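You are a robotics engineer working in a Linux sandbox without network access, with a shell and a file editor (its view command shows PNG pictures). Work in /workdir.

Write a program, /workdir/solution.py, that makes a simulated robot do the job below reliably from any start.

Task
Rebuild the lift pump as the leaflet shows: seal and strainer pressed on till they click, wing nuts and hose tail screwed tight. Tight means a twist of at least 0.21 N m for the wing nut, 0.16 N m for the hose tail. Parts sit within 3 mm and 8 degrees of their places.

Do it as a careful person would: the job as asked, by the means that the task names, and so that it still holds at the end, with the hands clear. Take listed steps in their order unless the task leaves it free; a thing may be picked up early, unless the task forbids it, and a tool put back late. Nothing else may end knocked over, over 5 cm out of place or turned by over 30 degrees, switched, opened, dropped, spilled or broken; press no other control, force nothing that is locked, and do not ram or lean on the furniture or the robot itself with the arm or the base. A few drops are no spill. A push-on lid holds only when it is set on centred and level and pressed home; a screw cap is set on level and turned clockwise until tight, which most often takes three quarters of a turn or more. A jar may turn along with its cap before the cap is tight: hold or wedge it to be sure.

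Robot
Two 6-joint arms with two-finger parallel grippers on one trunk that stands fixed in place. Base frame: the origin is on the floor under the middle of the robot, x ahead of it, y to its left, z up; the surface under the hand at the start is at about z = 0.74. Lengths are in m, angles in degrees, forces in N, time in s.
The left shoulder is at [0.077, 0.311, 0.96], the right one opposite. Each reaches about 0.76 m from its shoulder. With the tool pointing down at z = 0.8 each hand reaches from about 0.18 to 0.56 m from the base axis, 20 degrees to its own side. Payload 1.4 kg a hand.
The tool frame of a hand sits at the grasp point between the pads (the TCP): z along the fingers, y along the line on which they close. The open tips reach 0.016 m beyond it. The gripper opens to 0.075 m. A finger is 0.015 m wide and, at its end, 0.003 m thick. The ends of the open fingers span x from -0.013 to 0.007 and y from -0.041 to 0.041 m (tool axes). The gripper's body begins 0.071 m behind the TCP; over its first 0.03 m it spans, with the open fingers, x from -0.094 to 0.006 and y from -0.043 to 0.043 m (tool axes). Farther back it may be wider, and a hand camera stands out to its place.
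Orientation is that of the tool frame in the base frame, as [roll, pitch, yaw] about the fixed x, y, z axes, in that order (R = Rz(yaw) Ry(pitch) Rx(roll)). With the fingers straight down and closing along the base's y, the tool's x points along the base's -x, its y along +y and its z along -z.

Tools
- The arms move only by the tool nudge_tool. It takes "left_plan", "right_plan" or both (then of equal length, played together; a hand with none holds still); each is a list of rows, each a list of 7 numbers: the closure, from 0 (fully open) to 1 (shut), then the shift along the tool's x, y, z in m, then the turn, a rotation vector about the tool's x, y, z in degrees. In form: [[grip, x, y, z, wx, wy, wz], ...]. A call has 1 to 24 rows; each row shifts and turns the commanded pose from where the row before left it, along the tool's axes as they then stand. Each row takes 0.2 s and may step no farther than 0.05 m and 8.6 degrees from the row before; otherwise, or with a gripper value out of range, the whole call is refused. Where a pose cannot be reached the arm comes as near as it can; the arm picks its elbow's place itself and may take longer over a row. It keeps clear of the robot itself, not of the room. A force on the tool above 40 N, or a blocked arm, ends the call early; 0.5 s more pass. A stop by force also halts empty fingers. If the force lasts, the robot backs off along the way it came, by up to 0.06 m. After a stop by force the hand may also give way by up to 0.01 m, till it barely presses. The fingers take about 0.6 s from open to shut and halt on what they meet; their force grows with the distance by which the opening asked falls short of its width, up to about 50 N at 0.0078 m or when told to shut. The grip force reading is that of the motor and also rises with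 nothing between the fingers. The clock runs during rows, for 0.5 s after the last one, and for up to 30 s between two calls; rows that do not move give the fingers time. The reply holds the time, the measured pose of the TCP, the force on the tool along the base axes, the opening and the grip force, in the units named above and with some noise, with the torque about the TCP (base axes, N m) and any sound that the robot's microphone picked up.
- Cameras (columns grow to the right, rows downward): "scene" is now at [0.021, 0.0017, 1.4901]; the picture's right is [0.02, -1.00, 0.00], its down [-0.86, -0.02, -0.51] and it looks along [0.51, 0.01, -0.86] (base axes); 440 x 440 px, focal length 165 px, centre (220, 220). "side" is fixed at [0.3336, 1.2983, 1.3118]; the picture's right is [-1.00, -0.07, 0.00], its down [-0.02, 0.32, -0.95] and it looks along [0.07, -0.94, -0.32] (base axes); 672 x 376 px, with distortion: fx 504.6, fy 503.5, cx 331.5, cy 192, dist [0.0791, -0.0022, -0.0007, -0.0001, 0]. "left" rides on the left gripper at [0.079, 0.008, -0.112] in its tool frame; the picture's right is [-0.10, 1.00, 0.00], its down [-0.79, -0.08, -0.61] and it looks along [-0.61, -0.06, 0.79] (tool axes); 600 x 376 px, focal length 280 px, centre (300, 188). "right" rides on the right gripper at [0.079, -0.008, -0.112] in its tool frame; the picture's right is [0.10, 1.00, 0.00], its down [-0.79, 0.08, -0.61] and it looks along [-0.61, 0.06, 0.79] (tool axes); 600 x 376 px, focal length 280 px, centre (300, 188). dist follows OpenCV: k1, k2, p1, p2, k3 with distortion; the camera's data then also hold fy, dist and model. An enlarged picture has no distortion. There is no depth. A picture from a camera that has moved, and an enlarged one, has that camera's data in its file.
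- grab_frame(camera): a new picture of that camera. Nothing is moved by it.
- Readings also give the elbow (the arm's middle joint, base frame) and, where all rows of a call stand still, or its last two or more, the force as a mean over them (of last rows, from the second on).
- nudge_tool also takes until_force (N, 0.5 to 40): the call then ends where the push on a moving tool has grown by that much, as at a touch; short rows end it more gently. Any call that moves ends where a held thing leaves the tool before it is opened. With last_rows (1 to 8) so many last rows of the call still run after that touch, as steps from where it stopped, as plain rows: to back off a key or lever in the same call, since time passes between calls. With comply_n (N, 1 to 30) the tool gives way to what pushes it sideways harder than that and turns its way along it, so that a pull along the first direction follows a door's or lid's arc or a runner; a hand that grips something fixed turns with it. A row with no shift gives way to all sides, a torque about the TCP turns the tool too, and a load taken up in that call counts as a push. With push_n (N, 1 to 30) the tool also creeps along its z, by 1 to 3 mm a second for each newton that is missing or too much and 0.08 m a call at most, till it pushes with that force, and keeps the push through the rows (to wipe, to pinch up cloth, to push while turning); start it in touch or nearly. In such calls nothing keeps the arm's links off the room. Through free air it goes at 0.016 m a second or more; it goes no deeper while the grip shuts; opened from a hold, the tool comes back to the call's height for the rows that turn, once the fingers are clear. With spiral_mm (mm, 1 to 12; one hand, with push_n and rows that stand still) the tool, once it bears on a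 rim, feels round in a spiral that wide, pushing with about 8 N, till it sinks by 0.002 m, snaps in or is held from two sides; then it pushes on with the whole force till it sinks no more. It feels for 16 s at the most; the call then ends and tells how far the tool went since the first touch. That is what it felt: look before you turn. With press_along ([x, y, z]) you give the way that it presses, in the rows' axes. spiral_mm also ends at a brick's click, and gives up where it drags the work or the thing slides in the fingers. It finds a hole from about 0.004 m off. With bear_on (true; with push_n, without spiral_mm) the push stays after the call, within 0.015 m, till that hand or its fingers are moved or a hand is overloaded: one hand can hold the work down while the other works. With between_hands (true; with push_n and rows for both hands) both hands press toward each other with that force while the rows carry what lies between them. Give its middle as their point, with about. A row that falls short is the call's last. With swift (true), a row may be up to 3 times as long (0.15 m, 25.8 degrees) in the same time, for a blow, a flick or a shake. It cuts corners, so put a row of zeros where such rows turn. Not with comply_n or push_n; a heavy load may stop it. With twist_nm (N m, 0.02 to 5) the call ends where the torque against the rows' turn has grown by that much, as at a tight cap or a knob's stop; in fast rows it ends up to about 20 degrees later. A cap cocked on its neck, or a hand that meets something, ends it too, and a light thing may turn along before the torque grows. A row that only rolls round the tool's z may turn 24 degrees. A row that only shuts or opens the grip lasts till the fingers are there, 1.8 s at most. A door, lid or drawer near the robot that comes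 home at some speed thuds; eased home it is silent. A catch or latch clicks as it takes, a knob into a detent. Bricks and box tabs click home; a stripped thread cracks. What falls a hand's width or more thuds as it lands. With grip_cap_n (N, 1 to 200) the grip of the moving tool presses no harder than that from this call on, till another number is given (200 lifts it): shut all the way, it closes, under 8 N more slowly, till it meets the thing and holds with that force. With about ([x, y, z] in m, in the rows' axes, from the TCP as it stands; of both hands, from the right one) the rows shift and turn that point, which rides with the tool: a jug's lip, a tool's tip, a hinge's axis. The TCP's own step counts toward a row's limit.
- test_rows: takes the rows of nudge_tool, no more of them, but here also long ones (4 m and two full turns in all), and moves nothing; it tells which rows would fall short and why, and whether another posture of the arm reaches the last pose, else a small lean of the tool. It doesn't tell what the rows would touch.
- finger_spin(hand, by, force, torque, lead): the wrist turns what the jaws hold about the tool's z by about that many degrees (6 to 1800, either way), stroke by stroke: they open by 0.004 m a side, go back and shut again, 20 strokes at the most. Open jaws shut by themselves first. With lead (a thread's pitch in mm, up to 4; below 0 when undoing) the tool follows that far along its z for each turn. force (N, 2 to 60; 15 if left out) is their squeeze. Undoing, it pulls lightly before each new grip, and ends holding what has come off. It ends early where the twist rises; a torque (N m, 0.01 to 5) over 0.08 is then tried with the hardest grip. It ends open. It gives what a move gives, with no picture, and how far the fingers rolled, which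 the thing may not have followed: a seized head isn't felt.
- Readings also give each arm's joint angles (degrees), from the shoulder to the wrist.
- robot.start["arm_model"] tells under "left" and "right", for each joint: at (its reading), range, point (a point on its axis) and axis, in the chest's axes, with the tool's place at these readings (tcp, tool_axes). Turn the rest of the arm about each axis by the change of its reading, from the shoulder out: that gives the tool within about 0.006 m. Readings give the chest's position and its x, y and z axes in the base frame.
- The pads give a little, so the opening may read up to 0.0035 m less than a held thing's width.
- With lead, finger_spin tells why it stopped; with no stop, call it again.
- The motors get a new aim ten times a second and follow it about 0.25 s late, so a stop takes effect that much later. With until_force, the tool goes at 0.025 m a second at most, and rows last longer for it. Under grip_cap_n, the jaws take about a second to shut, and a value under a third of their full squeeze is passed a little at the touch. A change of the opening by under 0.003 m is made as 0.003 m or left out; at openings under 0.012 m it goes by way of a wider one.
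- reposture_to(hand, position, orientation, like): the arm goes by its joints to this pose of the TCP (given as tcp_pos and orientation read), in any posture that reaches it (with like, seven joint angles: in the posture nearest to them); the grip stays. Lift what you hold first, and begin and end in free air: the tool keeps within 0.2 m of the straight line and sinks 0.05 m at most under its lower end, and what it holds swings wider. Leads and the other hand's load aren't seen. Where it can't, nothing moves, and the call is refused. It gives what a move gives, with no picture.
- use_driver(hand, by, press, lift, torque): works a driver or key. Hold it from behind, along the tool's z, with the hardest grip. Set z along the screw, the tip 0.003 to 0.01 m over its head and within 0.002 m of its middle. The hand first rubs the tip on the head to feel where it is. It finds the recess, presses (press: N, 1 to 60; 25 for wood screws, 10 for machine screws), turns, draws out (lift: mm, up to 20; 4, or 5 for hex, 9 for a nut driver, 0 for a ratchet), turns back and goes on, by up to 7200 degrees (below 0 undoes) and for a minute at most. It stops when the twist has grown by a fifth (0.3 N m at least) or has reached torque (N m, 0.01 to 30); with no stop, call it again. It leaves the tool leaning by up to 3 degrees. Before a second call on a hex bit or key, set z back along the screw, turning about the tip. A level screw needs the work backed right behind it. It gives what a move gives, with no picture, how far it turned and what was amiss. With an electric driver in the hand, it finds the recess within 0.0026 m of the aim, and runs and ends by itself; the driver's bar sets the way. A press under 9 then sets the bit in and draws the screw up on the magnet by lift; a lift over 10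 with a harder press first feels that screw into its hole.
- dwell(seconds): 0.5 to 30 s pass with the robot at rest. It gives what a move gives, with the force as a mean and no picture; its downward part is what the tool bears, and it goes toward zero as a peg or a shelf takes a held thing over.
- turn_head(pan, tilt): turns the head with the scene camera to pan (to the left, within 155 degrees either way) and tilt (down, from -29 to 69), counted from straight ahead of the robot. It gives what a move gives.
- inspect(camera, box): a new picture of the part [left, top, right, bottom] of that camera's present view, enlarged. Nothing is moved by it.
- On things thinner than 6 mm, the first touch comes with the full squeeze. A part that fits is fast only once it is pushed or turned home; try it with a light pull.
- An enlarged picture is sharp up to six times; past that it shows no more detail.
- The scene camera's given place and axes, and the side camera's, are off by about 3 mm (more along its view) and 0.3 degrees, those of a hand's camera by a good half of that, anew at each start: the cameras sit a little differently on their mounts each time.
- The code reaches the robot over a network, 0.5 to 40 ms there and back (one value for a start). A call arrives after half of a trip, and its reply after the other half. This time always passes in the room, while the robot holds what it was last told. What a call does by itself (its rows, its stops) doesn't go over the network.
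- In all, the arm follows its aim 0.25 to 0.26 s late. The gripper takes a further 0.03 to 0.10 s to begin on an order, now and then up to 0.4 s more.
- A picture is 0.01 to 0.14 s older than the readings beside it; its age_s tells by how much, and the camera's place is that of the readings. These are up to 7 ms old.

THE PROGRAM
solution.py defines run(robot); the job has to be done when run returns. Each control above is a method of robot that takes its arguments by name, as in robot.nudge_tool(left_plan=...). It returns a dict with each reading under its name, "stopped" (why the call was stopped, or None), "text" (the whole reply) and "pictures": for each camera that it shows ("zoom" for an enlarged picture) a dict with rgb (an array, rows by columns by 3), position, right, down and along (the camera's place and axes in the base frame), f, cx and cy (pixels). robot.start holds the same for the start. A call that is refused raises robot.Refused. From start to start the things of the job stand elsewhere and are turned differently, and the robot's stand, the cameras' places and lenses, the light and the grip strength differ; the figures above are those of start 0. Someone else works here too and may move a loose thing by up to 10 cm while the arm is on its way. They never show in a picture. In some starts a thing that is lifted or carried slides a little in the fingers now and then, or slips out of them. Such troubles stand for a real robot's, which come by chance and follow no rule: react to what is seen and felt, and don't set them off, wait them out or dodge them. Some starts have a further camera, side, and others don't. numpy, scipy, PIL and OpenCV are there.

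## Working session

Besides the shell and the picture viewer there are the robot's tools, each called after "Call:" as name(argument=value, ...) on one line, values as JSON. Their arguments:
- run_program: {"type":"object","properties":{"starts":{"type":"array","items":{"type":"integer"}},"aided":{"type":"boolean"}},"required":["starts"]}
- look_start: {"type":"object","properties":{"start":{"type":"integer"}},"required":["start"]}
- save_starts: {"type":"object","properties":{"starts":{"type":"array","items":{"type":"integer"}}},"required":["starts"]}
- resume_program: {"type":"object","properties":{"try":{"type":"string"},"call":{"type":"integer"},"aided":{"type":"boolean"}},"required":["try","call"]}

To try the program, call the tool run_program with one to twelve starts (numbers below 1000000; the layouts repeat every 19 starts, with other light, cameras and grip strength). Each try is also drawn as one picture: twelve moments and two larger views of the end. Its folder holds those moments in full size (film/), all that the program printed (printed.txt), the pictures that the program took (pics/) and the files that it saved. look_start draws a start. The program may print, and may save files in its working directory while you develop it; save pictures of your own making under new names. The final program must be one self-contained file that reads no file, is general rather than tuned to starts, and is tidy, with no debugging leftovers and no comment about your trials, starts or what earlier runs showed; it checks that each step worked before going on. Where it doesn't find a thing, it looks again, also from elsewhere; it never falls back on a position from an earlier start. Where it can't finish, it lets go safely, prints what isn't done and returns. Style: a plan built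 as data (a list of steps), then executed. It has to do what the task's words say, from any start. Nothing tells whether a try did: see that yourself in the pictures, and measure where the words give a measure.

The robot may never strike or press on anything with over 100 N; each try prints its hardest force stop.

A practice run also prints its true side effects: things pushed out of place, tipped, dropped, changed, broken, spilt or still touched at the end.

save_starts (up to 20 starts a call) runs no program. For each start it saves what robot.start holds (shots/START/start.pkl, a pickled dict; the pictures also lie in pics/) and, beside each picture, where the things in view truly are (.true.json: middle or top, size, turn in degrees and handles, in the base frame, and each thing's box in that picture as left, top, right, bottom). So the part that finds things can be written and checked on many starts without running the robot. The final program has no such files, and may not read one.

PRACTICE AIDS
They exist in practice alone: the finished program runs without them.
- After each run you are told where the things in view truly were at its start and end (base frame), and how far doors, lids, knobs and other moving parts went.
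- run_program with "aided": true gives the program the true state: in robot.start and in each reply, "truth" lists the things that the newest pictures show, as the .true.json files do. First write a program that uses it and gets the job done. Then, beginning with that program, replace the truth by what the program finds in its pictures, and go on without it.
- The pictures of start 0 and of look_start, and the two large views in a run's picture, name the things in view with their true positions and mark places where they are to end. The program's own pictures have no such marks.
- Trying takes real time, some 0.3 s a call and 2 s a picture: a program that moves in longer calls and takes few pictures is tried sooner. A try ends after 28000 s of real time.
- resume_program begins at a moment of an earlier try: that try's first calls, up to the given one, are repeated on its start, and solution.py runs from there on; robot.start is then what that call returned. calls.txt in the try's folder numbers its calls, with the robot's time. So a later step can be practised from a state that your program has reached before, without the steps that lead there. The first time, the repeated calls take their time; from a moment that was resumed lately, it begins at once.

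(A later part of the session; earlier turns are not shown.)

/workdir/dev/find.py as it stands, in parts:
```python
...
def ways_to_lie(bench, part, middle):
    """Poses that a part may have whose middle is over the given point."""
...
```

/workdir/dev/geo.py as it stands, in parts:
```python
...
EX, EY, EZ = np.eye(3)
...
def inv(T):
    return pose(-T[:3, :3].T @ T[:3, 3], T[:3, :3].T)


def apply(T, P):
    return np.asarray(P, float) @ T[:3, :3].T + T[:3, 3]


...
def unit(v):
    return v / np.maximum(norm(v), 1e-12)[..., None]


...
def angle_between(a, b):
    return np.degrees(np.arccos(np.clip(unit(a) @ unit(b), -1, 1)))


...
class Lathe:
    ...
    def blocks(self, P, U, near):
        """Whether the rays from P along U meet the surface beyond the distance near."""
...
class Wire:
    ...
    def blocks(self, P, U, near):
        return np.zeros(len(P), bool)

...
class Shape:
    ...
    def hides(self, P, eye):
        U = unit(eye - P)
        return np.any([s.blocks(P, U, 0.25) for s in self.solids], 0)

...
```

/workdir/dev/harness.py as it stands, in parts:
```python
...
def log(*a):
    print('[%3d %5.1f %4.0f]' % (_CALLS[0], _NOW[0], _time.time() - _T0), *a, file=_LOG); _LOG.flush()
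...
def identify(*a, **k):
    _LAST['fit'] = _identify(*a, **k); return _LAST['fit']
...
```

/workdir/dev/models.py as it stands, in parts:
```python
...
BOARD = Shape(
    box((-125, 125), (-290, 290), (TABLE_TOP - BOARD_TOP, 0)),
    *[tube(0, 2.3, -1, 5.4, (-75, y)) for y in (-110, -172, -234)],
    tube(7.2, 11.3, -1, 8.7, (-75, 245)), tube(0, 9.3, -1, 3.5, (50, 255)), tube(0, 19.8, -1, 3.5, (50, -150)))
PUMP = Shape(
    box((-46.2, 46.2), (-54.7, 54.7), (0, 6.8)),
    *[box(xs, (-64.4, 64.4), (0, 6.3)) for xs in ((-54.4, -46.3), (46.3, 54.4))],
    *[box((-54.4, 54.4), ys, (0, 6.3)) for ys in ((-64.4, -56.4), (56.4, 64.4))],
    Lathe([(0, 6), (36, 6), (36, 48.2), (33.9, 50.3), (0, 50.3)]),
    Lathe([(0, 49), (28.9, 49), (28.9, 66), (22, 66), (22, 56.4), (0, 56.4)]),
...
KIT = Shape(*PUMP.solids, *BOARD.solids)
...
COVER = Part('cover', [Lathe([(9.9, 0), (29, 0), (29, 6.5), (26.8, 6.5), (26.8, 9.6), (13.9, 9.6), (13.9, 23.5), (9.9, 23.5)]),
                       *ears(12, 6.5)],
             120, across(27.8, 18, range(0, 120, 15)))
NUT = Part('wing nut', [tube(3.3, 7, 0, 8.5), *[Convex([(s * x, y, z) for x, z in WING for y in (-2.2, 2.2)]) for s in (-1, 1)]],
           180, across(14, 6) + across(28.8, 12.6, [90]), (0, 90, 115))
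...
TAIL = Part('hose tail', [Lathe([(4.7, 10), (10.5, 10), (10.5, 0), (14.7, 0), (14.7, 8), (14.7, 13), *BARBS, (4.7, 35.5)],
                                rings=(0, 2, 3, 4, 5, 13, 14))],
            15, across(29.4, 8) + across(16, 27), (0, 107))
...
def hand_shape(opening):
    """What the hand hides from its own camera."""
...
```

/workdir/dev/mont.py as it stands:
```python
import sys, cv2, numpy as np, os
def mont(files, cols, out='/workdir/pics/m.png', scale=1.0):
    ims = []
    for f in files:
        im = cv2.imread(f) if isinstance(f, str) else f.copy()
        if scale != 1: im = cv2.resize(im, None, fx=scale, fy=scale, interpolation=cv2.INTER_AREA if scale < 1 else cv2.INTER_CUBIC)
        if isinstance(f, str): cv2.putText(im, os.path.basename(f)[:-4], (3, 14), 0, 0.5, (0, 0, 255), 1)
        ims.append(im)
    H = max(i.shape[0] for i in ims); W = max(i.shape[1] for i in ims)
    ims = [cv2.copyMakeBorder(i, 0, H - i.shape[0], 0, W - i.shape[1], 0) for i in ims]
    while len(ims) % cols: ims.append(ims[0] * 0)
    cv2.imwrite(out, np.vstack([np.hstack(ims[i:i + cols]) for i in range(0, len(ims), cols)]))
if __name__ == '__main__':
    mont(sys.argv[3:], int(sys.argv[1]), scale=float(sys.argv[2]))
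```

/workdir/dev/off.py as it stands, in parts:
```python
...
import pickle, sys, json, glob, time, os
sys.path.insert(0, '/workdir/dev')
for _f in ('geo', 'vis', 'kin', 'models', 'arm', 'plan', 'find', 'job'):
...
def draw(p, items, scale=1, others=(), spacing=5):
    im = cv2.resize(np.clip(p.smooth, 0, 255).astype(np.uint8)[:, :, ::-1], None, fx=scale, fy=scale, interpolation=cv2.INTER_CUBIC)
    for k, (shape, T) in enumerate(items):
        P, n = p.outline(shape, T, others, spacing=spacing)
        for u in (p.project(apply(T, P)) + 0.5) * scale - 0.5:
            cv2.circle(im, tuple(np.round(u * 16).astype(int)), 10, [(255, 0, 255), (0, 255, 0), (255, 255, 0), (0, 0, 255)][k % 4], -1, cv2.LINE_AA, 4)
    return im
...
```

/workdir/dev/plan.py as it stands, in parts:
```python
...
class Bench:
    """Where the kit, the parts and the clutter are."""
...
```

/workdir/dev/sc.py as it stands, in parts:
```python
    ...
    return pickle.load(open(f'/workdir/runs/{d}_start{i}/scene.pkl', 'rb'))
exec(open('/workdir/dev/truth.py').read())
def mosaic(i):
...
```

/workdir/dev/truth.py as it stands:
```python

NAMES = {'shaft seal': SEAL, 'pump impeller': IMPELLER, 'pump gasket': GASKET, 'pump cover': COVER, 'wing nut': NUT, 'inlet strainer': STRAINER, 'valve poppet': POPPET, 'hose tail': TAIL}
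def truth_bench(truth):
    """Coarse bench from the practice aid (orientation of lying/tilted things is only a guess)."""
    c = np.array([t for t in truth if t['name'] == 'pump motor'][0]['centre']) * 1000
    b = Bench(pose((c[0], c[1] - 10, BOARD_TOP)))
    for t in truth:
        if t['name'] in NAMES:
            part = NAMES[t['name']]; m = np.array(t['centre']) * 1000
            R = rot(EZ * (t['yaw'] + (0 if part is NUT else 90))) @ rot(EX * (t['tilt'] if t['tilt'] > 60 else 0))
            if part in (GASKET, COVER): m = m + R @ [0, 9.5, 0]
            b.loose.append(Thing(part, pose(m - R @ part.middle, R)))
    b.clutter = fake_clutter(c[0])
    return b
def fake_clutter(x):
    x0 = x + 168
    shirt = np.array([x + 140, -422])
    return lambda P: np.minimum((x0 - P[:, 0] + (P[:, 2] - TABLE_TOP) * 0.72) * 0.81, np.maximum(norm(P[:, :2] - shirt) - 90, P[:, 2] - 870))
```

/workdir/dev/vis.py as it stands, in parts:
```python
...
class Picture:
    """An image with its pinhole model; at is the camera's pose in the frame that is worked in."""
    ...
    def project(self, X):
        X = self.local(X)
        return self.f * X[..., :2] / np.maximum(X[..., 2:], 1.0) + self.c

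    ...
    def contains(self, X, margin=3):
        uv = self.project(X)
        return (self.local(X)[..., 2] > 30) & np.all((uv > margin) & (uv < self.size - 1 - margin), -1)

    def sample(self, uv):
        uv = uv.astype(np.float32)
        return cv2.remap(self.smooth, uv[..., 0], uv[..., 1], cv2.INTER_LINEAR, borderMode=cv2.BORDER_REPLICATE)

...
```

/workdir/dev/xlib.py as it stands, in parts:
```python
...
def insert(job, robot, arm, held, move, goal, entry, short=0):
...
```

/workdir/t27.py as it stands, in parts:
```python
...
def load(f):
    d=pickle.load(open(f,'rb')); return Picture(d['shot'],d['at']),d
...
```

Call:
run_program(starts=[21,23,24,25], aided=true)

```text
start 21: the program ran to its end; ended at 84 s after 74 calls; force stops 0; side effects: none; picture: runs/027_start21/film.png
truly, at the start (base frame, m): pump impeller middle [0.42, 0.15, 0.769], turned -90.0 degrees; pump gasket middle [0.53, 0.134, 0.764], turned -90.0 degrees; pump cover middle [0.367, -0.227, 0.766], turned 114.0 degrees; valve poppet middle [0.519, 0.246, 0.773], turned -74.0 degrees; shaft seal middle [0.42, 0.085, 0.765], turned -90.0 degrees; wing nut middle [0.325, 0.088, 0.747], turned -122.0 degrees; wing nut middle [0.442, -0.339, 0.747], turned 68.0 degrees; wing nut middle [0.32, -0.054, 0.747], turned 82.0 degrees; inlet strainer middle [0.46, -0.215, 0.765], turned 76.0 degrees; hose tail middle [0.421, 0.287, 0.758], turned -1.0 degrees; pump motor middle [0.495, -0.02, 0.797], turned -90.0 degrees; lift pump kit board middle [0.495, -0.03, 0.753], turned -90.0 degrees
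truly, at the end (base frame, m): pump impeller middle [0.42, 0.15, 0.769], turned -90.0 degrees; pump gasket middle [0.53, 0.134, 0.764], turned -90.0 degrees; pump cover middle [0.367, -0.227, 0.766], turned 114.0 degrees; valve poppet middle [0.519, 0.246, 0.773], turned -74.0 degrees; shaft seal middle [0.42, 0.085, 0.765], turned -90.0 degrees; wing nut middle [0.325, 0.088, 0.747], turned -122.0 degrees; wing nut middle [0.442, -0.339, 0.747], turned 68.0 degrees; wing nut middle [0.32, -0.054, 0.747], turned 82.0 degrees; inlet strainer middle [0.46, -0.215, 0.765], turned 76.0 degrees; hose tail middle [0.421, 0.287, 0.758], turned -1.0 degrees; pump motor middle [0.495, -0.02, 0.797], turned -90.0 degrees; lift pump kit board middle [0.495, -0.03, 0.753], turned -90.0 degrees; orange t-shirt middle [0.634, -0.472, 0.777], its own corners (two of the hem, then the upper outer ends) [[0.562, -0.471, 0.741], [0.633, -0.458, 0.742], [0.686, -0.561, 0.741], [0.585, -0.398, 0.742]], the middle of its top edge [0.723, -0.483, 0.745], 18% lying open

start 23: the program ran to its end; ended at 82 s after 74 calls; force stops 0; side effects: tub pump leaflet is still touched; picture: runs/027_start23/film.png
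truly, at the start (base frame, m): pump impeller middle [0.37, 0.2, 0.769], turned -90.0 degrees; pump gasket middle [0.48, 0.184, 0.764], turned -90.0 degrees; pump cover middle [0.312, 0.016, 0.764], turned -28.0 degrees; valve poppet middle [0.42, 0.254, 0.773], turned -34.0 degrees; shaft seal middle [0.37, 0.135, 0.765], turned -90.0 degrees; wing nut middle [0.292, -0.219, 0.747], turned 30.0 degrees; wing nut middle [0.392, -0.286, 0.747], turned -81.0 degrees; wing nut middle [0.561, -0.239, 0.761], turned 6.0 degrees; inlet strainer middle [0.292, -0.089, 0.751], turned 120.0 degrees; hose tail middle [0.615, 0.292, 0.753], turned 81.0 degrees; pump motor middle [0.445, 0.03, 0.797], turned -90.0 degrees; lift pump kit board middle [0.445, 0.02, 0.753], turned -90.0 degrees; lift pump leaflet middle [0.694, 0.03, 0.873], turned -87.0 degrees
truly, at the end (base frame, m): pump impeller middle [0.37, 0.2, 0.769], turned -90.0 degrees; pump gasket middle [0.48, 0.184, 0.764], turned -90.0 degrees; pump cover middle [0.312, 0.016, 0.764], turned -28.0 degrees; valve poppet middle [0.42, 0.254, 0.773], turned -34.0 degrees; shaft seal middle [0.37, 0.135, 0.765], turned -90.0 degrees; wing nut middle [0.292, -0.219, 0.747], turned 30.0 degrees; wing nut middle [0.392, -0.286, 0.747], turned -81.0 degrees; wing nut middle [0.561, -0.239, 0.761], turned 6.0 degrees; inlet strainer middle [0.292, -0.089, 0.751], turned 120.0 degrees; hose tail middle [0.615, 0.292, 0.753], turned 81.0 degrees; lift pump leaflet middle [0.694, 0.029, 0.873], turned -87.0 degrees; pump motor middle [0.445, 0.03, 0.797], turned -90.0 degrees; lift pump kit board middle [0.445, 0.02, 0.753], turned -90.0 degrees; orange t-shirt middle [0.584, -0.422, 0.777], its own corners (two of the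 hem, then the upper outer ends) [[0.513, -0.421, 0.741], [0.583, -0.408, 0.742], [0.636, -0.511, 0.741], [0.535, -0.347, 0.742]], the middle of its top edge [0.673, -0.433, 0.745], 18% lying open

start 24: the program ran to its end; ended at 87 s after 76 calls; force stops 0; side effects: none; picture: runs/027_start24/film.png
truly, at the start (base frame, m): pump impeller middle [0.32, 0.2, 0.769], turned -90.0 degrees; pump gasket middle [0.43, 0.184, 0.764], turned -90.0 degrees; pump cover middle [0.332, -0.224, 0.766], turned -43.0 degrees; valve poppet middle [0.244, 0.236, 0.759], turned -81.0 degrees; shaft seal middle [0.32, 0.135, 0.765], turned -90.0 degrees; wing nut middle [0.242, -0.118, 0.747], turned -136.0 degrees; wing nut middle [0.5, -0.057, 0.761], turned 166.0 degrees; wing nut middle [0.28, -0.071, 0.761], turned -131.0 degrees; inlet strainer middle [0.489, 0.061, 0.765], turned -13.0 degrees; hose tail middle [0.512, 0.251, 0.772], turned 131.0 degrees; pump motor middle [0.395, 0.03, 0.797], turned -90.0 degrees; lift pump kit board middle [0.395, 0.02, 0.753], turned -90.0 degrees; lift pump leaflet middle [0.662, -0.006, 0.873], turned -94.0 degrees; orange t-shirt middle [0.534, -0.422, 0.777], its own corners (two of the hem, then the upper outer ends) [[0.462, -0.421, 0.741], [0.533, -0.408, 0.742], [0.586, -0.511, 0.741], [0.485, -0.348, 0.742]], the middle of its top edge [0.623, -0.433, 0.745], 18% lying open
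truly, at the end (base frame, m): pump impeller middle [0.32, 0.2, 0.769], turned -90.0 degrees; pump gasket middle [0.43, 0.184, 0.764], turned -90.0 degrees; pump cover middle [0.332, -0.224, 0.766], turned -43.0 degrees; valve poppet middle [0.244, 0.236, 0.759], turned -81.0 degrees; shaft seal middle [0.32, 0.135, 0.765], turned -90.0 degrees; wing nut middle [0.242, -0.118, 0.747], turned -136.0 degrees; wing nut middle [0.5, -0.057, 0.761], turned 166.0 degrees; wing nut middle [0.28, -0.071, 0.761], turned -131.0 degrees; inlet strainer middle [0.489, 0.061, 0.765], turned -13.0 degrees; hose tail middle [0.512, 0.251, 0.772], turned 131.0 degrees; pump motor middle [0.395, 0.03, 0.797], turned -90.0 degrees; lift pump kit board middle [0.395, 0.02, 0.753], turned -90.0 degrees; lift pump leaflet middle [0.662, -0.006, 0.873], turned -94.0 degrees; orange t-shirt middle [0.534, -0.422, 0.777], its own corners (two of the hem, then the upper outer ends) [[0.462, -0.421, 0.741], [0.533, -0.408, 0.742], [0.586, -0.511, 0.741], [0.485, -0.348, 0.742]], the middle of its top edge [0.623, -0.433, 0.745], 18% lying open

start 25: the program ran to its end; ended at 82 s after 76 calls; force stops 0; side effects: none; picture: runs/027_start25/film.png
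truly, at the start (base frame, m): pump impeller middle [0.32, 0.2, 0.769], turned -90.0 degrees; pump gasket middle [0.43, 0.184, 0.764], turned -90.0 degrees; pump cover middle [0.354, -0.285, 0.762], turned -161.0 degrees; valve poppet middle [0.412, 0.297, 0.773], turned -99.0 degrees; shaft seal middle [0.32, 0.135, 0.765], turned -90.0 degrees; wing nut middle [0.507, 0.136, 0.761], turned 90.0 degrees; wing nut middle [0.533, -0.108, 0.749], turned -89.0 degrees; wing nut middle [0.233, -0.224, 0.747], turned -63.0 degrees; inlet strainer middle [0.239, -0.072, 0.751], turned -6.0 degrees; hose tail middle [0.488, 0.271, 0.772], turned -66.0 degrees; pump motor middle [0.395, 0.03, 0.797], turned -90.0 degrees; lift pump kit board middle [0.395, 0.02, 0.753], turned -90.0 degrees; orange t-shirt middle [0.534, -0.422, 0.777], its own corners (two of the hem, then the upper outer ends) [[0.462, -0.421, 0.741], [0.533, -0.408, 0.742], [0.586, -0.511, 0.741], [0.485, -0.348, 0.742]], the middle of its top edge [0.623, -0.433, 0.745], 18% lying open; lift pump leaflet middle [0.666, 0.012, 0.873], turned -91.0 degrees
truly, at the end (base frame, m): pump impeller middle [0.32, 0.2, 0.769], turned -90.0 degrees; pump gasket middle [0.43, 0.184, 0.764], turned -90.0 degrees; pump cover middle [0.354, -0.285, 0.762], turned -161.0 degrees; valve poppet middle [0.412, 0.297, 0.773], turned -99.0 degrees; shaft seal middle [0.32, 0.135, 0.765], turned -90.0 degrees; wing nut middle [0.507, 0.136, 0.761], turned 90.0 degrees; wing nut middle [0.533, -0.108, 0.749], turned -89.0 degrees; wing nut middle [0.233, -0.224, 0.747], turned -63.0 degrees; inlet strainer middle [0.239, -0.072, 0.751], turned -6.0 degrees; hose tail middle [0.488, 0.271, 0.772], turned -66.0 degrees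; pump motor middle [0.395, 0.03, 0.797], turned -90.0 degrees; lift pump kit board middle [0.395, 0.02, 0.753], turned -90.0 degrees; orange t-shirt middle [0.534, -0.422, 0.777], its own corners (two of the hem, then the upper outer ends) [[0.462, -0.421, 0.741], [0.533, -0.408, 0.742], [0.586, -0.511, 0.741], [0.485, -0.348, 0.742]], the middle of its top edge [0.623, -0.433, 0.745], 18% lying open; lift pump leaflet middle [0.666, 0.012, 0.873], turned -91.0 degrees
```

```bash
cd /workdir; for s in 21 23 24 25; do grep -v "yaw" $(ls -d runs/*_start$s | tail -1)/log.txt | cut -c18-170; done
```

```text
board 0.7032981412122773 [500.65 -28.57 752.14] [0.13 0.02 0.01]
offset [-5.63 -1.42  0.  ]
 learn left True 0.63 [-0. -0.  0. -0. -0.  0.] q3 55 rest [-0. -0. -0.] o001_learn
 learn left True 0.71 [ 4.93  9.49 -4.28  2.11  3.02  1.18] q3 55 rest [-0.01  0.01 -0.01] o002_learn
 learn left True 0.65 [ 1.75 -1.84 -0.65 -0.34 -0.13 -0.22] q3 120 rest [ 0.   -0.05  0.09] o003_learn
 learn left True 0.74 [ 0.5   0.39  0.12  0.05 -0.06  0.06] q3 84 rest [-0.12  0.25  0.04] o004_learn
 learn left True 0.71 [-0.34 -0.33 -0.19  0.05  0.01 -0.1 ] q3 54 rest [ 0.01 -0.03  0.09] o005_learn
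[-0.07  0.05 -0.08  3.23 -0.4  -1.35 17.61  1.72 -2.2   0.31 -0.38 -0.02] [-0.05  0.11 -0.   -0.01  0.01 -0.   -0.   -0.   -0.  ]
 learn right True 0.63 [-0. -0. -0.  0. -0.  0.] q3 55 rest [-0. -0. -0.] o006_learn
 learn right True 0.72 [ 0.63 -9.24 -6.16 -3.45  4.76 -2.76] q3 55 rest [-0.03  0.01 -0.01] o007_learn
 learn right True 0.70 [ 6.8  -0.61  1.29  0.13  0.01 -0.1 ] q3 77 rest [-0.03 -0.13 -0.06] o008_learn
 learn right True 0.64 [ 1.35 -2.28 -3.4   0.44  0.02 -0.04] q3 131 rest [ 0.02 -0.4   0.14] o009_learn
 learn right True 0.72 [-1.3   0.37 -1.14  0.09  0.14  0.24] q3 45 rest [ 0.1 -0.   0.2] o010_learn
[ 0.02 -0.36  0.36  5.84  0.97  2.51 28.31  2.46 -5.22  0.14 -0.09  0.  ] [-0.46  0.17 -0.07 -0.17  0.04 -0.04 -0.02  0.   -0.01]
done
board 0.6797684155140188 [448.25  18.63 761.96] [-0.1  -0.26  0.2 ]
offset [-2.61  1.64  0.  ]
 learn left True 0.67 [ 0.  0. -0.  0.  0. -0.] q3 72 rest [0. 0. 0.] o001_learn
 learn left True 0.70 [ 3.32  1.25 -0.23  1.46 -0.36  0.87] q3 72 rest [-0.01 -0.01 -0.  ] o002_learn
 learn left True 0.71 [-0.38 -0.42  1.46 -0.07 -0.04 -0.11] q3 86 rest [-0.15 -0.11 -0.13] o003_learn
 learn left True 0.63 [ 0.46 -0.85 -0.88 -0.01  0.06  0.11] q3 135 rest [-0.02 -0.14  0.11] o004_learn
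 learn left True 0.76 [ 0.09 -0.45 -0.2   0.04  0.03 -0.07] q3 62 rest [ 0.04 -0.13  0.07] o005_learn
[-0.08 -0.08  0.09  0.71 -1.13 -0.65  4.88 -2.47 -0.77  0.32 -0.41 -0.03] [ 0.02 -0.05 -0.   -0.   -0.   -0.   -0.   -0.   -0.  ]
 learn right True 0.61 [ 0.  0.  0. -0.  0. -0.] q3 62 rest [0. 0. 0.] o006_learn
 learn right True 0.71 [ 2.52  5.48  3.11 -0.04 -3.34  3.2 ] q3 62 rest [ 0.01 -0.    0.  ] o007_learn
 learn right True 0.66 [ 0.21 -0.28  1.52  0.31 -0.28 -0.01] q3 75 rest [-0.04  0.02 -0.08] o008_learn
 learn right True 0.64 [-0.05 -0.7   0.55  0.09  0.02 -0.02] q3 128 rest [-0.   -0.15 -0.04] o009_learn
 learn right True 0.68 [-0.71  0.12 -0.87 -0.01  0.13  0.12] q3 42 rest [ 0.02 -0.    0.06] o010_learn
[ 0.2  -0.14  0.24 -2.54  0.52 -3.31 -5.59  0.31  0.77 -0.25 -0.7   0.09] [-0.05  0.03 -0.03 -0.02 -0.   -0.02 -0.01 -0.   -0.  ]
done
board 0.6924985861259114 [398.03  24.27 753.2 ] [0.13 0.05 0.2 ]
offset [-2.4 -4.   0. ]
 learn left True 0.67 [-0. -0. -0. -0. -0.  0.] q3 87 rest [-0. -0. -0.] o001_learn
 learn left True 0.69 [-0.47 -2.58  2.91 -1.93 -2.06  0.23] q3 87 rest [0.02 0.   0.  ] o002_learn
 learn left True 0.69 [ 1.18  0.87  0.83 -0.   -0.2   0.1 ] q3 95 rest [ 0.03  0.14 -0.08] o003_learn
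 learn left True 0.62 [-0.52  0.19  0.82 -0.18 -0.04 -0.05] q3 141 rest [ 0.07 -0.12 -0.07] o004_learn
 learn left True 0.73 [-0.7  -0.08  0.12 -0.08  0.01  0.04] q3 74 rest [ 0.34 -0.   -0.16] o005_learn
[  0.2   -0.07  -0.31  -2.57   0.68  -0.16 -10.16   5.47  -0.01   0.37  -0.21   0.09] [0. 0. 0. 0. 0. 0. 0. 0. 0.]
 learn right True 0.63 [-0. -0. -0.  0. -0.  0.] q3 76 rest [-0. -0. -0.] o006_learn
 learn right True 0.70 [ 3.04  1.23  0.1  -0.91  0.1  -0.34] q3 76 rest [-0.01  0.01 -0.  ] o007_learn
 learn right True 0.67 [ 1.14  0.15  0.59  0.09 -0.15 -0.05] q3 90 rest [-0.04 -0.17  0.01] o008_learn
 learn right True 0.66 [ 0.12 -1.01 -1.38  0.24  0.16  0.  ] q3 138 rest [ 0.08 -0.2  -0.  ] o009_learn
 learn right True 0.71 [-0.6   0.09 -0.99 -0.01  0.18 -0.03] q3 67 rest [0.38 0.1  0.23] o010_learn
[ 0.18 -0.23 -0.14  1.    0.23  0.49  6.65  2.04 -1.9  -0.32 -0.17  0.07] [0. 0. 0. 0. 0. 0. 0. 0. 0.]
done
board 0.6766520745307552 [394.03  19.44 753.17] [-0.01  0.25 -0.28]
offset [0.1 0.2 0. ]
 learn left True 0.68 [-0. -0. -0. -0. -0.  0.] q3 87 rest [-0. -0. -0.] o001_learn
 learn left True 0.71 [-4.42  1.83  0.33 -1.74  2.04  0.05] q3 87 rest [ 0.01  0.01 -0.  ] o002_learn
 learn left True 0.70 [ 1.34  1.29  1.33 -0.06 -0.32  0.11] q3 97 rest [ 0.06  0.12 -0.17] o003_learn
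 learn left True 0.66 [ 0.62 -0.5  -0.79 -0.19  0.02  0.01] q3 142 rest [-0.02 -0.04  0.11] o004_learn
 learn left True 0.75 [ 0.15 -1.05 -0.59 -0.09 -0.    0.03] q3 77 rest [ 0.23 -0.51  0.11] o005_learn
[ 0.39 -0.23 -0.39  0.68  2.94 -0.26 -0.63  4.93 -1.13  0.31  0.06  0.22] [0. 0. 0. 0. 0. 0. 0. 0. 0.]
 learn right True 0.60 [ 0.  0.  0. -0.  0. -0.] q3 79 rest [0. 0. 0.] o006_learn
 learn right True 0.69 [-1.59 -1.19  0.47 -0.69 -0.44  0.76] q3 79 rest [ 0.  0. -0.] o007_learn
 learn right True 0.65 [ 0.44 -0.34  1.02  0.12 -0.16 -0.04] q3 90 rest [-0.02 -0.01 -0.08] o008_learn
 learn right True 0.59 [ 0.2  -0.1  -0.45  0.07 -0.03 -0.11] q3 138 rest [ 0.04 -0.1   0.02] o009_learn
 learn right True 0.68 [ 0.1  -0.3  -0.26  0.01  0.03 -0.08] q3 68 rest [-0.06 -0.12  0.09] o010_learn
[-0.05 -0.17  0.11  0.23  0.1  -0.82 -1.27  0.48 -0.47 -0.26 -0.43 -0.03] [-0. -0. -0. -0. -0. -0. -0. -0. -0.]
done
```

```bash
cd /workdir; cat > dev/vw.py <<'EOF'
import sys; sys.path.insert(0,'/workdir/dev')
from off import *
exec(open('/workdir/dev/truth.py').read())
PARTS = {p.name: p for p in NAMES.values()}
def all_views():
    out = {}
    for f in sorted(glob.glob('/workdir/runs/0[23]*_start*/views.pkl')): out[int(f.split('start')[1].split('/')[0])] = f
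    return dict(sorted(out.items()))
def grid(ims, cols, w, h, fn='/workdir/pics/m.png'):
    ims = [cv2.resize(i, (w, h), interpolation=cv2.INTER_AREA) for i in ims]
    ims += [np.zeros_like(ims[0])] * (-len(ims) % cols)
    cv2.imwrite(fn, np.vstack([np.hstack(ims[i:i + cols]) for i in range(0, len(ims), cols)]))
def label(im, text, s=0.9):
    im = np.ascontiguousarray(im); cv2.putText(im, text, (5, 28), cv2.FONT_HERSHEY_SIMPLEX, s, (0, 0, 255), 2); return im
EOF
python3 - <<'EOF'
import sys; sys.path.insert(0,'/workdir/dev')
from vw import *
ims = []
for s, f in all_views().items():
    D = pickle.load(open(f, 'rb'))
    for v in D['views']:
        if v['first'] and v['part'] not in ('gasket',) and s in (19, 22, 23, 25): ims.append(label(v['shot']['rgb'][:, 112:-112, ::-1], '%d %s' % (s, v['part'])))
grid(ims, 9, 200, 200)
EOF
```

```text
(no output)
```

View /workdir/pics/m.png

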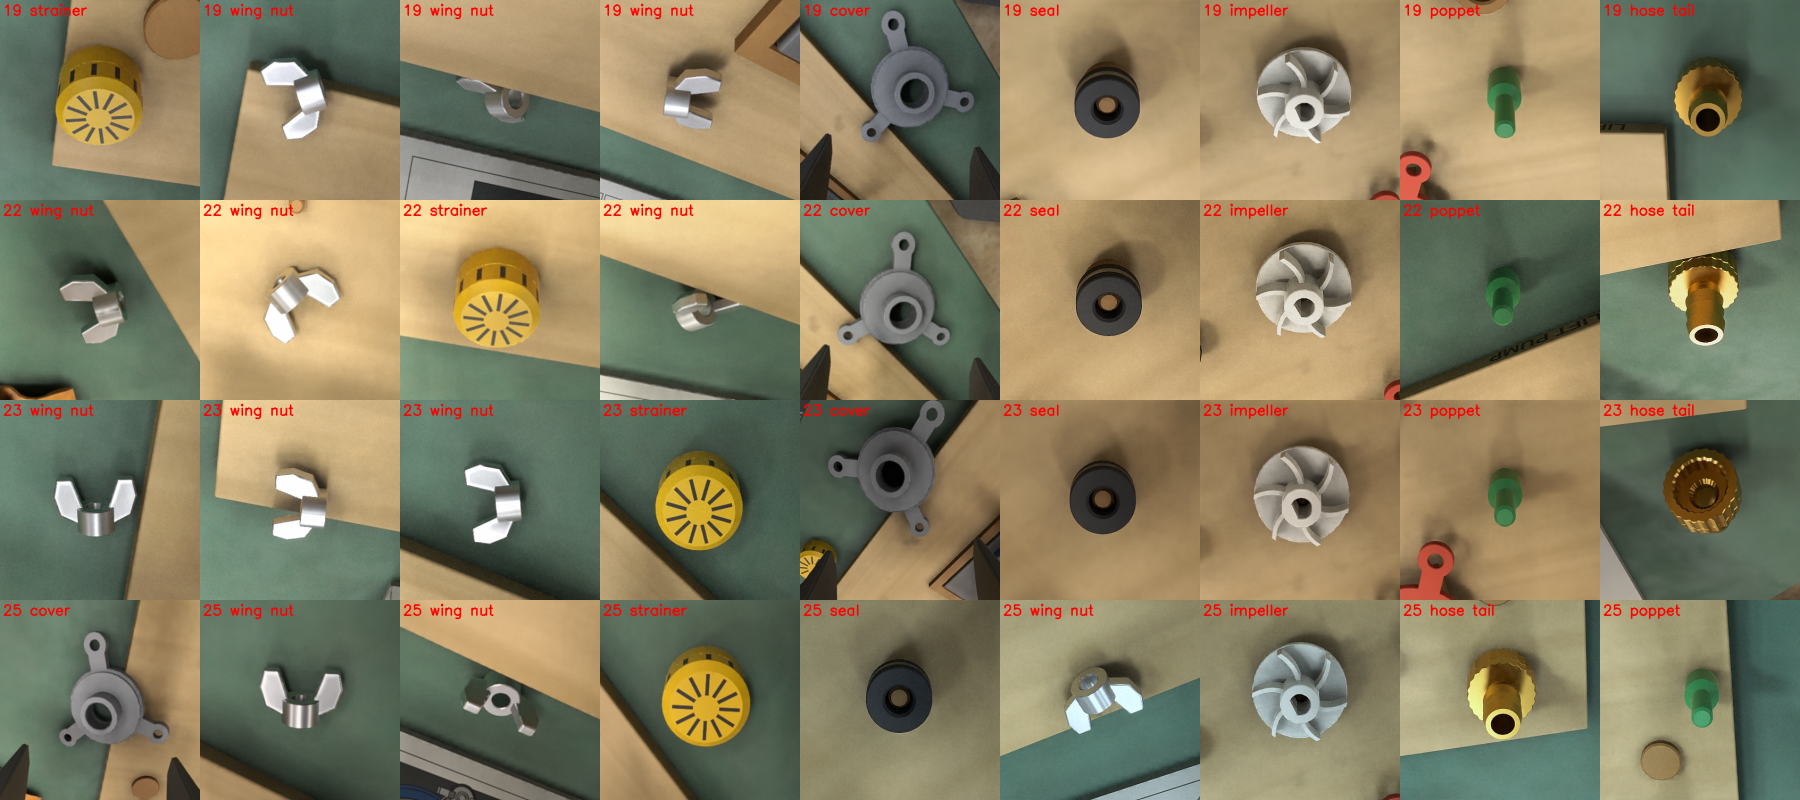

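```bash
cd /workdir; cat > t40.py <<'EOF'
import sys; sys.path.insert(0,'/workdir/dev')
from vw import *
import matplotlib; matplotlib.use('Agg'); import matplotlib.pyplot as plt
def covers(p, shape, T, uv):
    U = unit(np.c_[(uv - p.c) / p.f, np.ones(len(uv))] @ p.at[:3, :3].T); Ti = inv(T); eye = apply(Ti, p.at[:3, 3])
    return np.any([s.blocks(np.tile(eye, (len(U), 1)), U @ Ti[:3, :3].T, 0) for s in shape.solids], 0)
def wood_of(p, B, others=()):
    g = np.array([(x, y, 0) for x in range(-115, 116, 10) for y in range(-280, 281, 10)], float); X = apply(B, g); X = X[p.contains(X)]
    for sh, T in [(PUMP, B), *others]: X = X[~sh.hides(apply(inv(T), X), apply(inv(T), p.at[:3, 3]))]
    return np.median(p.sample(p.project(X)[None])[0], 0)
ims = []; cols = {}
uv = np.mgrid[0:600:5, 0:376:5].reshape(2, -1).T.astype(float)
for s, f in all_views().items():
    D = pickle.load(open(f, 'rb')); bench = Bench(D['board'])
    wood = {c['hand']: wood_of(Picture(c['shot'], c['at']), D['board'], [(hand_shape(75), c['tool'])]) for c in D['cal']}
    for v in D['views']:
        p = Picture(v['shot'], v['at']); part = PARTS[v['part']]; others = [(hand_shape(75), v['tool']), (KIT, D['board'])]
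        r = identify(bench, p, part, ways_to_lie(bench, part, v['m']), 22, others)
        hit = covers(p, part.shape, r.T, uv); c = p.sample(uv[None])[0]; w = wood[v['hand']]
        cols.setdefault(part.name, []).append((c[hit] + 4) / (w / w[1]))
        onb = covers(p, BOARD, D['board'], uv); far = ~hit & ~covers(p, hand_shape(75), v['tool'], uv) & ~covers(p, PUMP, D['board'], uv)
        cols.setdefault('wood', []).append((c[far & onb][::10] + 4) / (w / w[1])); cols.setdefault('table', []).append((c[far & ~onb][::10] + 4) / (w / w[1]))
        if part in (NUT, COVER, TAIL): ims.append(label(draw(p, [(part.shape, r.T)], 1, others)[:, 112:-112], '%d %.2f %.0f/%d' % (s, r.share, angle_between(r.T[:3, 2], EZ), v['truth']['tilt'])))
grid(ims, 10, 200, 200)
pickle.dump(cols, open('hcols.pkl', 'wb'))
fig, ax = plt.subplots(3, 4, figsize=(16, 11))
for a, (k, v) in zip(ax.ravel(), cols.items()):
    c = np.log(np.vstack(v)); a.hist2d(c[:, 0] - c[:, 1], c[:, 2] - c[:, 1], 80, [[-1.3, 1.2], [-1.8, 1]], norm='log'); a.set_title(k); a.grid()
plt.tight_layout(); plt.savefig('pics/a.png', dpi=80)
EOF
timeout 550 python3 t40.py
```

```text
Traceback (most recent call last):
  File "/workdir/t40.py", line 3, in <module>
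    import matplotlib; matplotlib.use('Agg'); import matplotlib.pyplot as plt
    ^^^^^^^^^^^^^^^^^
ModuleNotFoundError: No module named 'matplotlib'
```

View /workdir/pics/m.png

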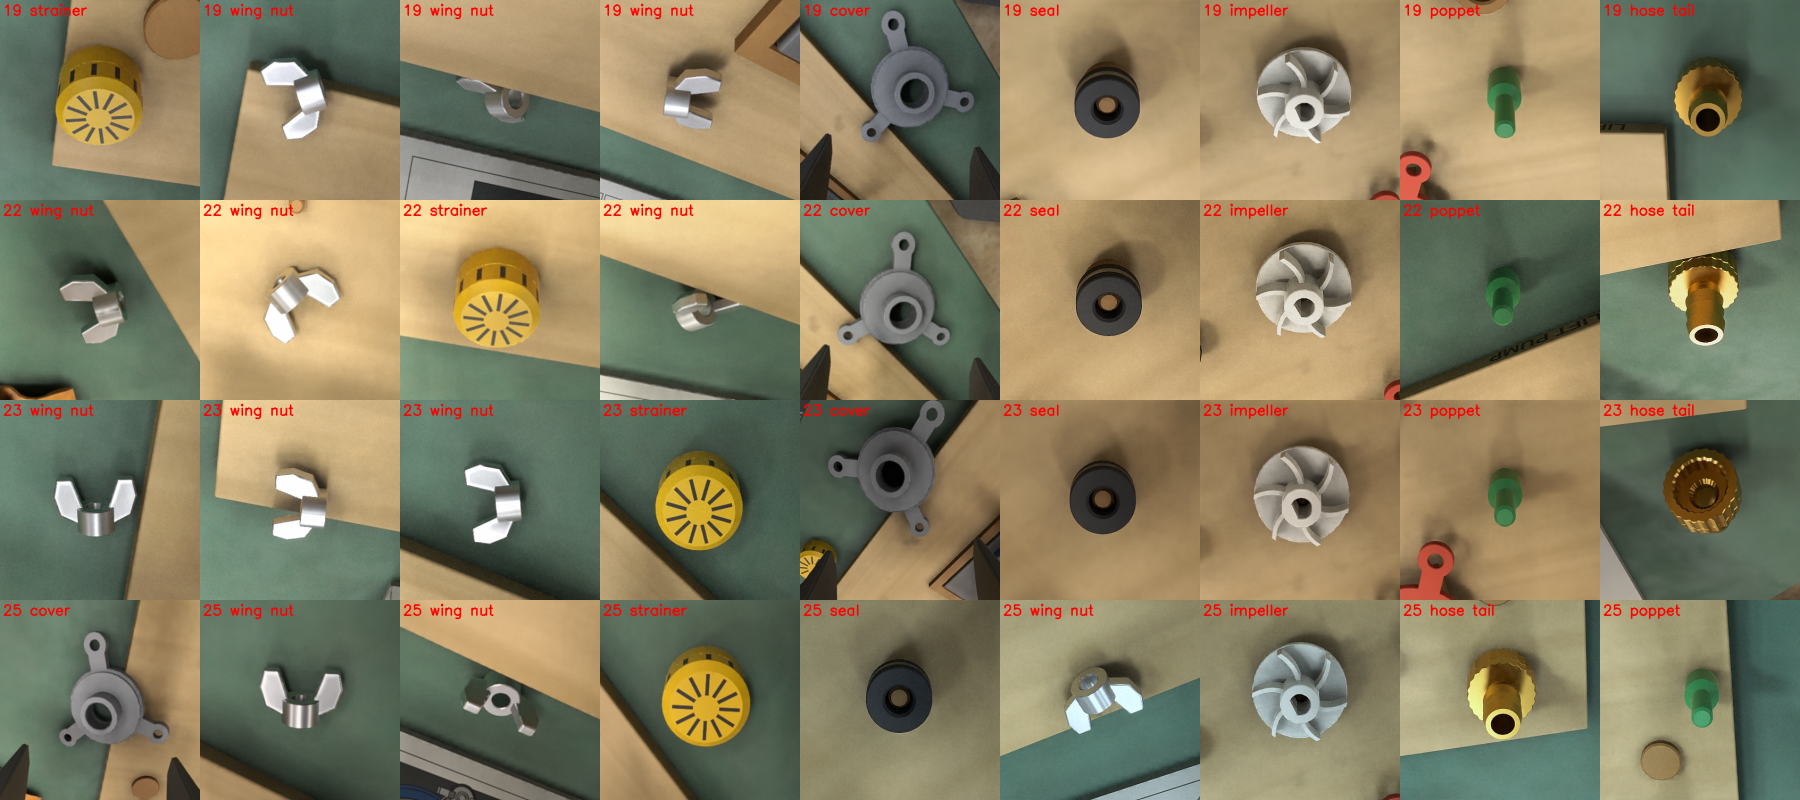

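```bash
cd /workdir; python3 - <<'EOF'
s = open('t40.py').read()
s = s.replace("import matplotlib; matplotlib.use('Agg'); import matplotlib.pyplot as plt\n", "")
s = s[:s.index("fig, ax")] + '''
for k, v in cols.items():
    m = np.array([np.median(np.log(x), 0) for x in v if len(x) > 5]); c = np.log(np.vstack(v)); a, b = c[:, 0] - c[:, 1], c[:, 2] - c[:, 1]
    print('%-10s' % k, 'a', np.percentile(a, [5, 25, 50, 75, 95]), 'b', np.percentile(b, [5, 25, 50, 75, 95]), 'medians sd', np.std(m[:, 0] - m[:, 1]).round(2), np.std(m[:, 2] - m[:, 1]).round(2))
S = pickle.load(open('cols.pkl', 'rb')); cols = {}
for i, (w, res) in S.items():
    for name, T, share, col, t in res:
        if share > 0.45: cols.setdefault(name, []).append((col + 4) / w)
print()
for k, v in cols.items():
    c = np.log(np.vstack(v)); a, b = c[:, 0] - c[:, 1], c[:, 2] - c[:, 1]
    print('%-10s' % k, 'a', np.percentile(a, [5, 25, 50, 75, 95]), 'b', np.percentile(b, [5, 25, 50, 75, 95]), 'v', np.percentile(c[:, 1], [5, 25, 50, 75, 95]))
'''
open('t40.py', 'w').write(s)
EOF
timeout 550 python3 t40.py
```

```text
strainer   a [-0.1   0.02  0.06  0.11  0.2 ] b [-1.36 -1.05 -0.78 -0.46  0.1 ] medians sd 0.06 0.14
wood       a [-0.05 -0.01  0.    0.02  0.13] b [-0.09 -0.03 -0.    0.02  0.05] medians sd 0.04 0.03
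table      a [-0.4  -0.37 -0.35 -0.31 -0.1 ] b [0.08 0.13 0.15 0.18 0.24] medians sd 0.04 0.03
wing nut   a [-0.28 -0.16 -0.13 -0.02  0.03] b [-0.03  0.12  0.26  0.31  0.35] medians sd 0.08 0.12
cover      a [-0.24 -0.2  -0.17 -0.15 -0.02] b [0.04 0.31 0.32 0.35 0.37] medians sd 0.03 0.07
seal       a [-0.17 -0.15 -0.13 -0.07  0.04] b [-0.02  0.22  0.3   0.32  0.35] medians sd 0.01 0.02
gasket     a [0.07 0.62 0.67 0.7  0.78] b [-0.07  0.04  0.07  0.09  0.11] medians sd 0.03 0.02
impeller   a [-0.14 -0.13 -0.12 -0.1  -0.07] b [0.16 0.21 0.23 0.26 0.28] medians sd 0.01 0.02
poppet     a [-0.93 -0.83 -0.71 -0.48 -0.31] b [-0.35 -0.28 -0.22 -0.14  0.19] medians sd 0.11 0.13
hose tail  a [-0.16  0.01  0.12  0.25  0.41] b [-1.3  -0.86 -0.56 -0.38  0.02] medians sd 0.13 0.26

impeller   a [-0.16 -0.14 -0.12 -0.11 -0.08] b [0.17 0.22 0.24 0.26 0.29] v [-0.56 -0.19  0.02  0.14  0.26]
gasket     a [0.4  0.55 0.6  0.64 0.68] b [-0.04  0.04  0.06  0.07  0.1 ] v [-1.09 -0.66 -0.56 -0.52 -0.43]
poppet     a [-0.98 -0.86 -0.76 -0.65 -0.32] b [-0.34 -0.28 -0.21 -0.15 -0.05] v [-1.02 -0.71 -0.5  -0.25 -0.05]
wing nut   a [-0.33 -0.19 -0.15 -0.11 -0.01] b [0.02 0.19 0.27 0.3  0.32] v [-0.95 -0.38 -0.    0.17  0.32]
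strainer   a [-0.15 -0.1  -0.04  0.05  0.17] b [-1.18 -0.84 -0.51 -0.3  -0.13] v [-1.03 -0.38  0.01  0.14  0.25]
hose tail  a [-0.22  0.04  0.14  0.22  0.31] b [-1.03 -0.76 -0.58 -0.42 -0.09] v [-1.46 -0.94 -0.71 -0.53 -0.15]
cover      a [-0.2  -0.18 -0.17 -0.15 -0.08] b [0.19 0.31 0.32 0.33 0.35] v [-1.18 -0.5  -0.23 -0.11  0.02]
seal       a [-0.15 -0.14 -0.1  -0.04  0.09] b [-0.07  0.12  0.25  0.3   0.32] v [-1.63 -1.23 -0.93 -0.86 -0.61]
```

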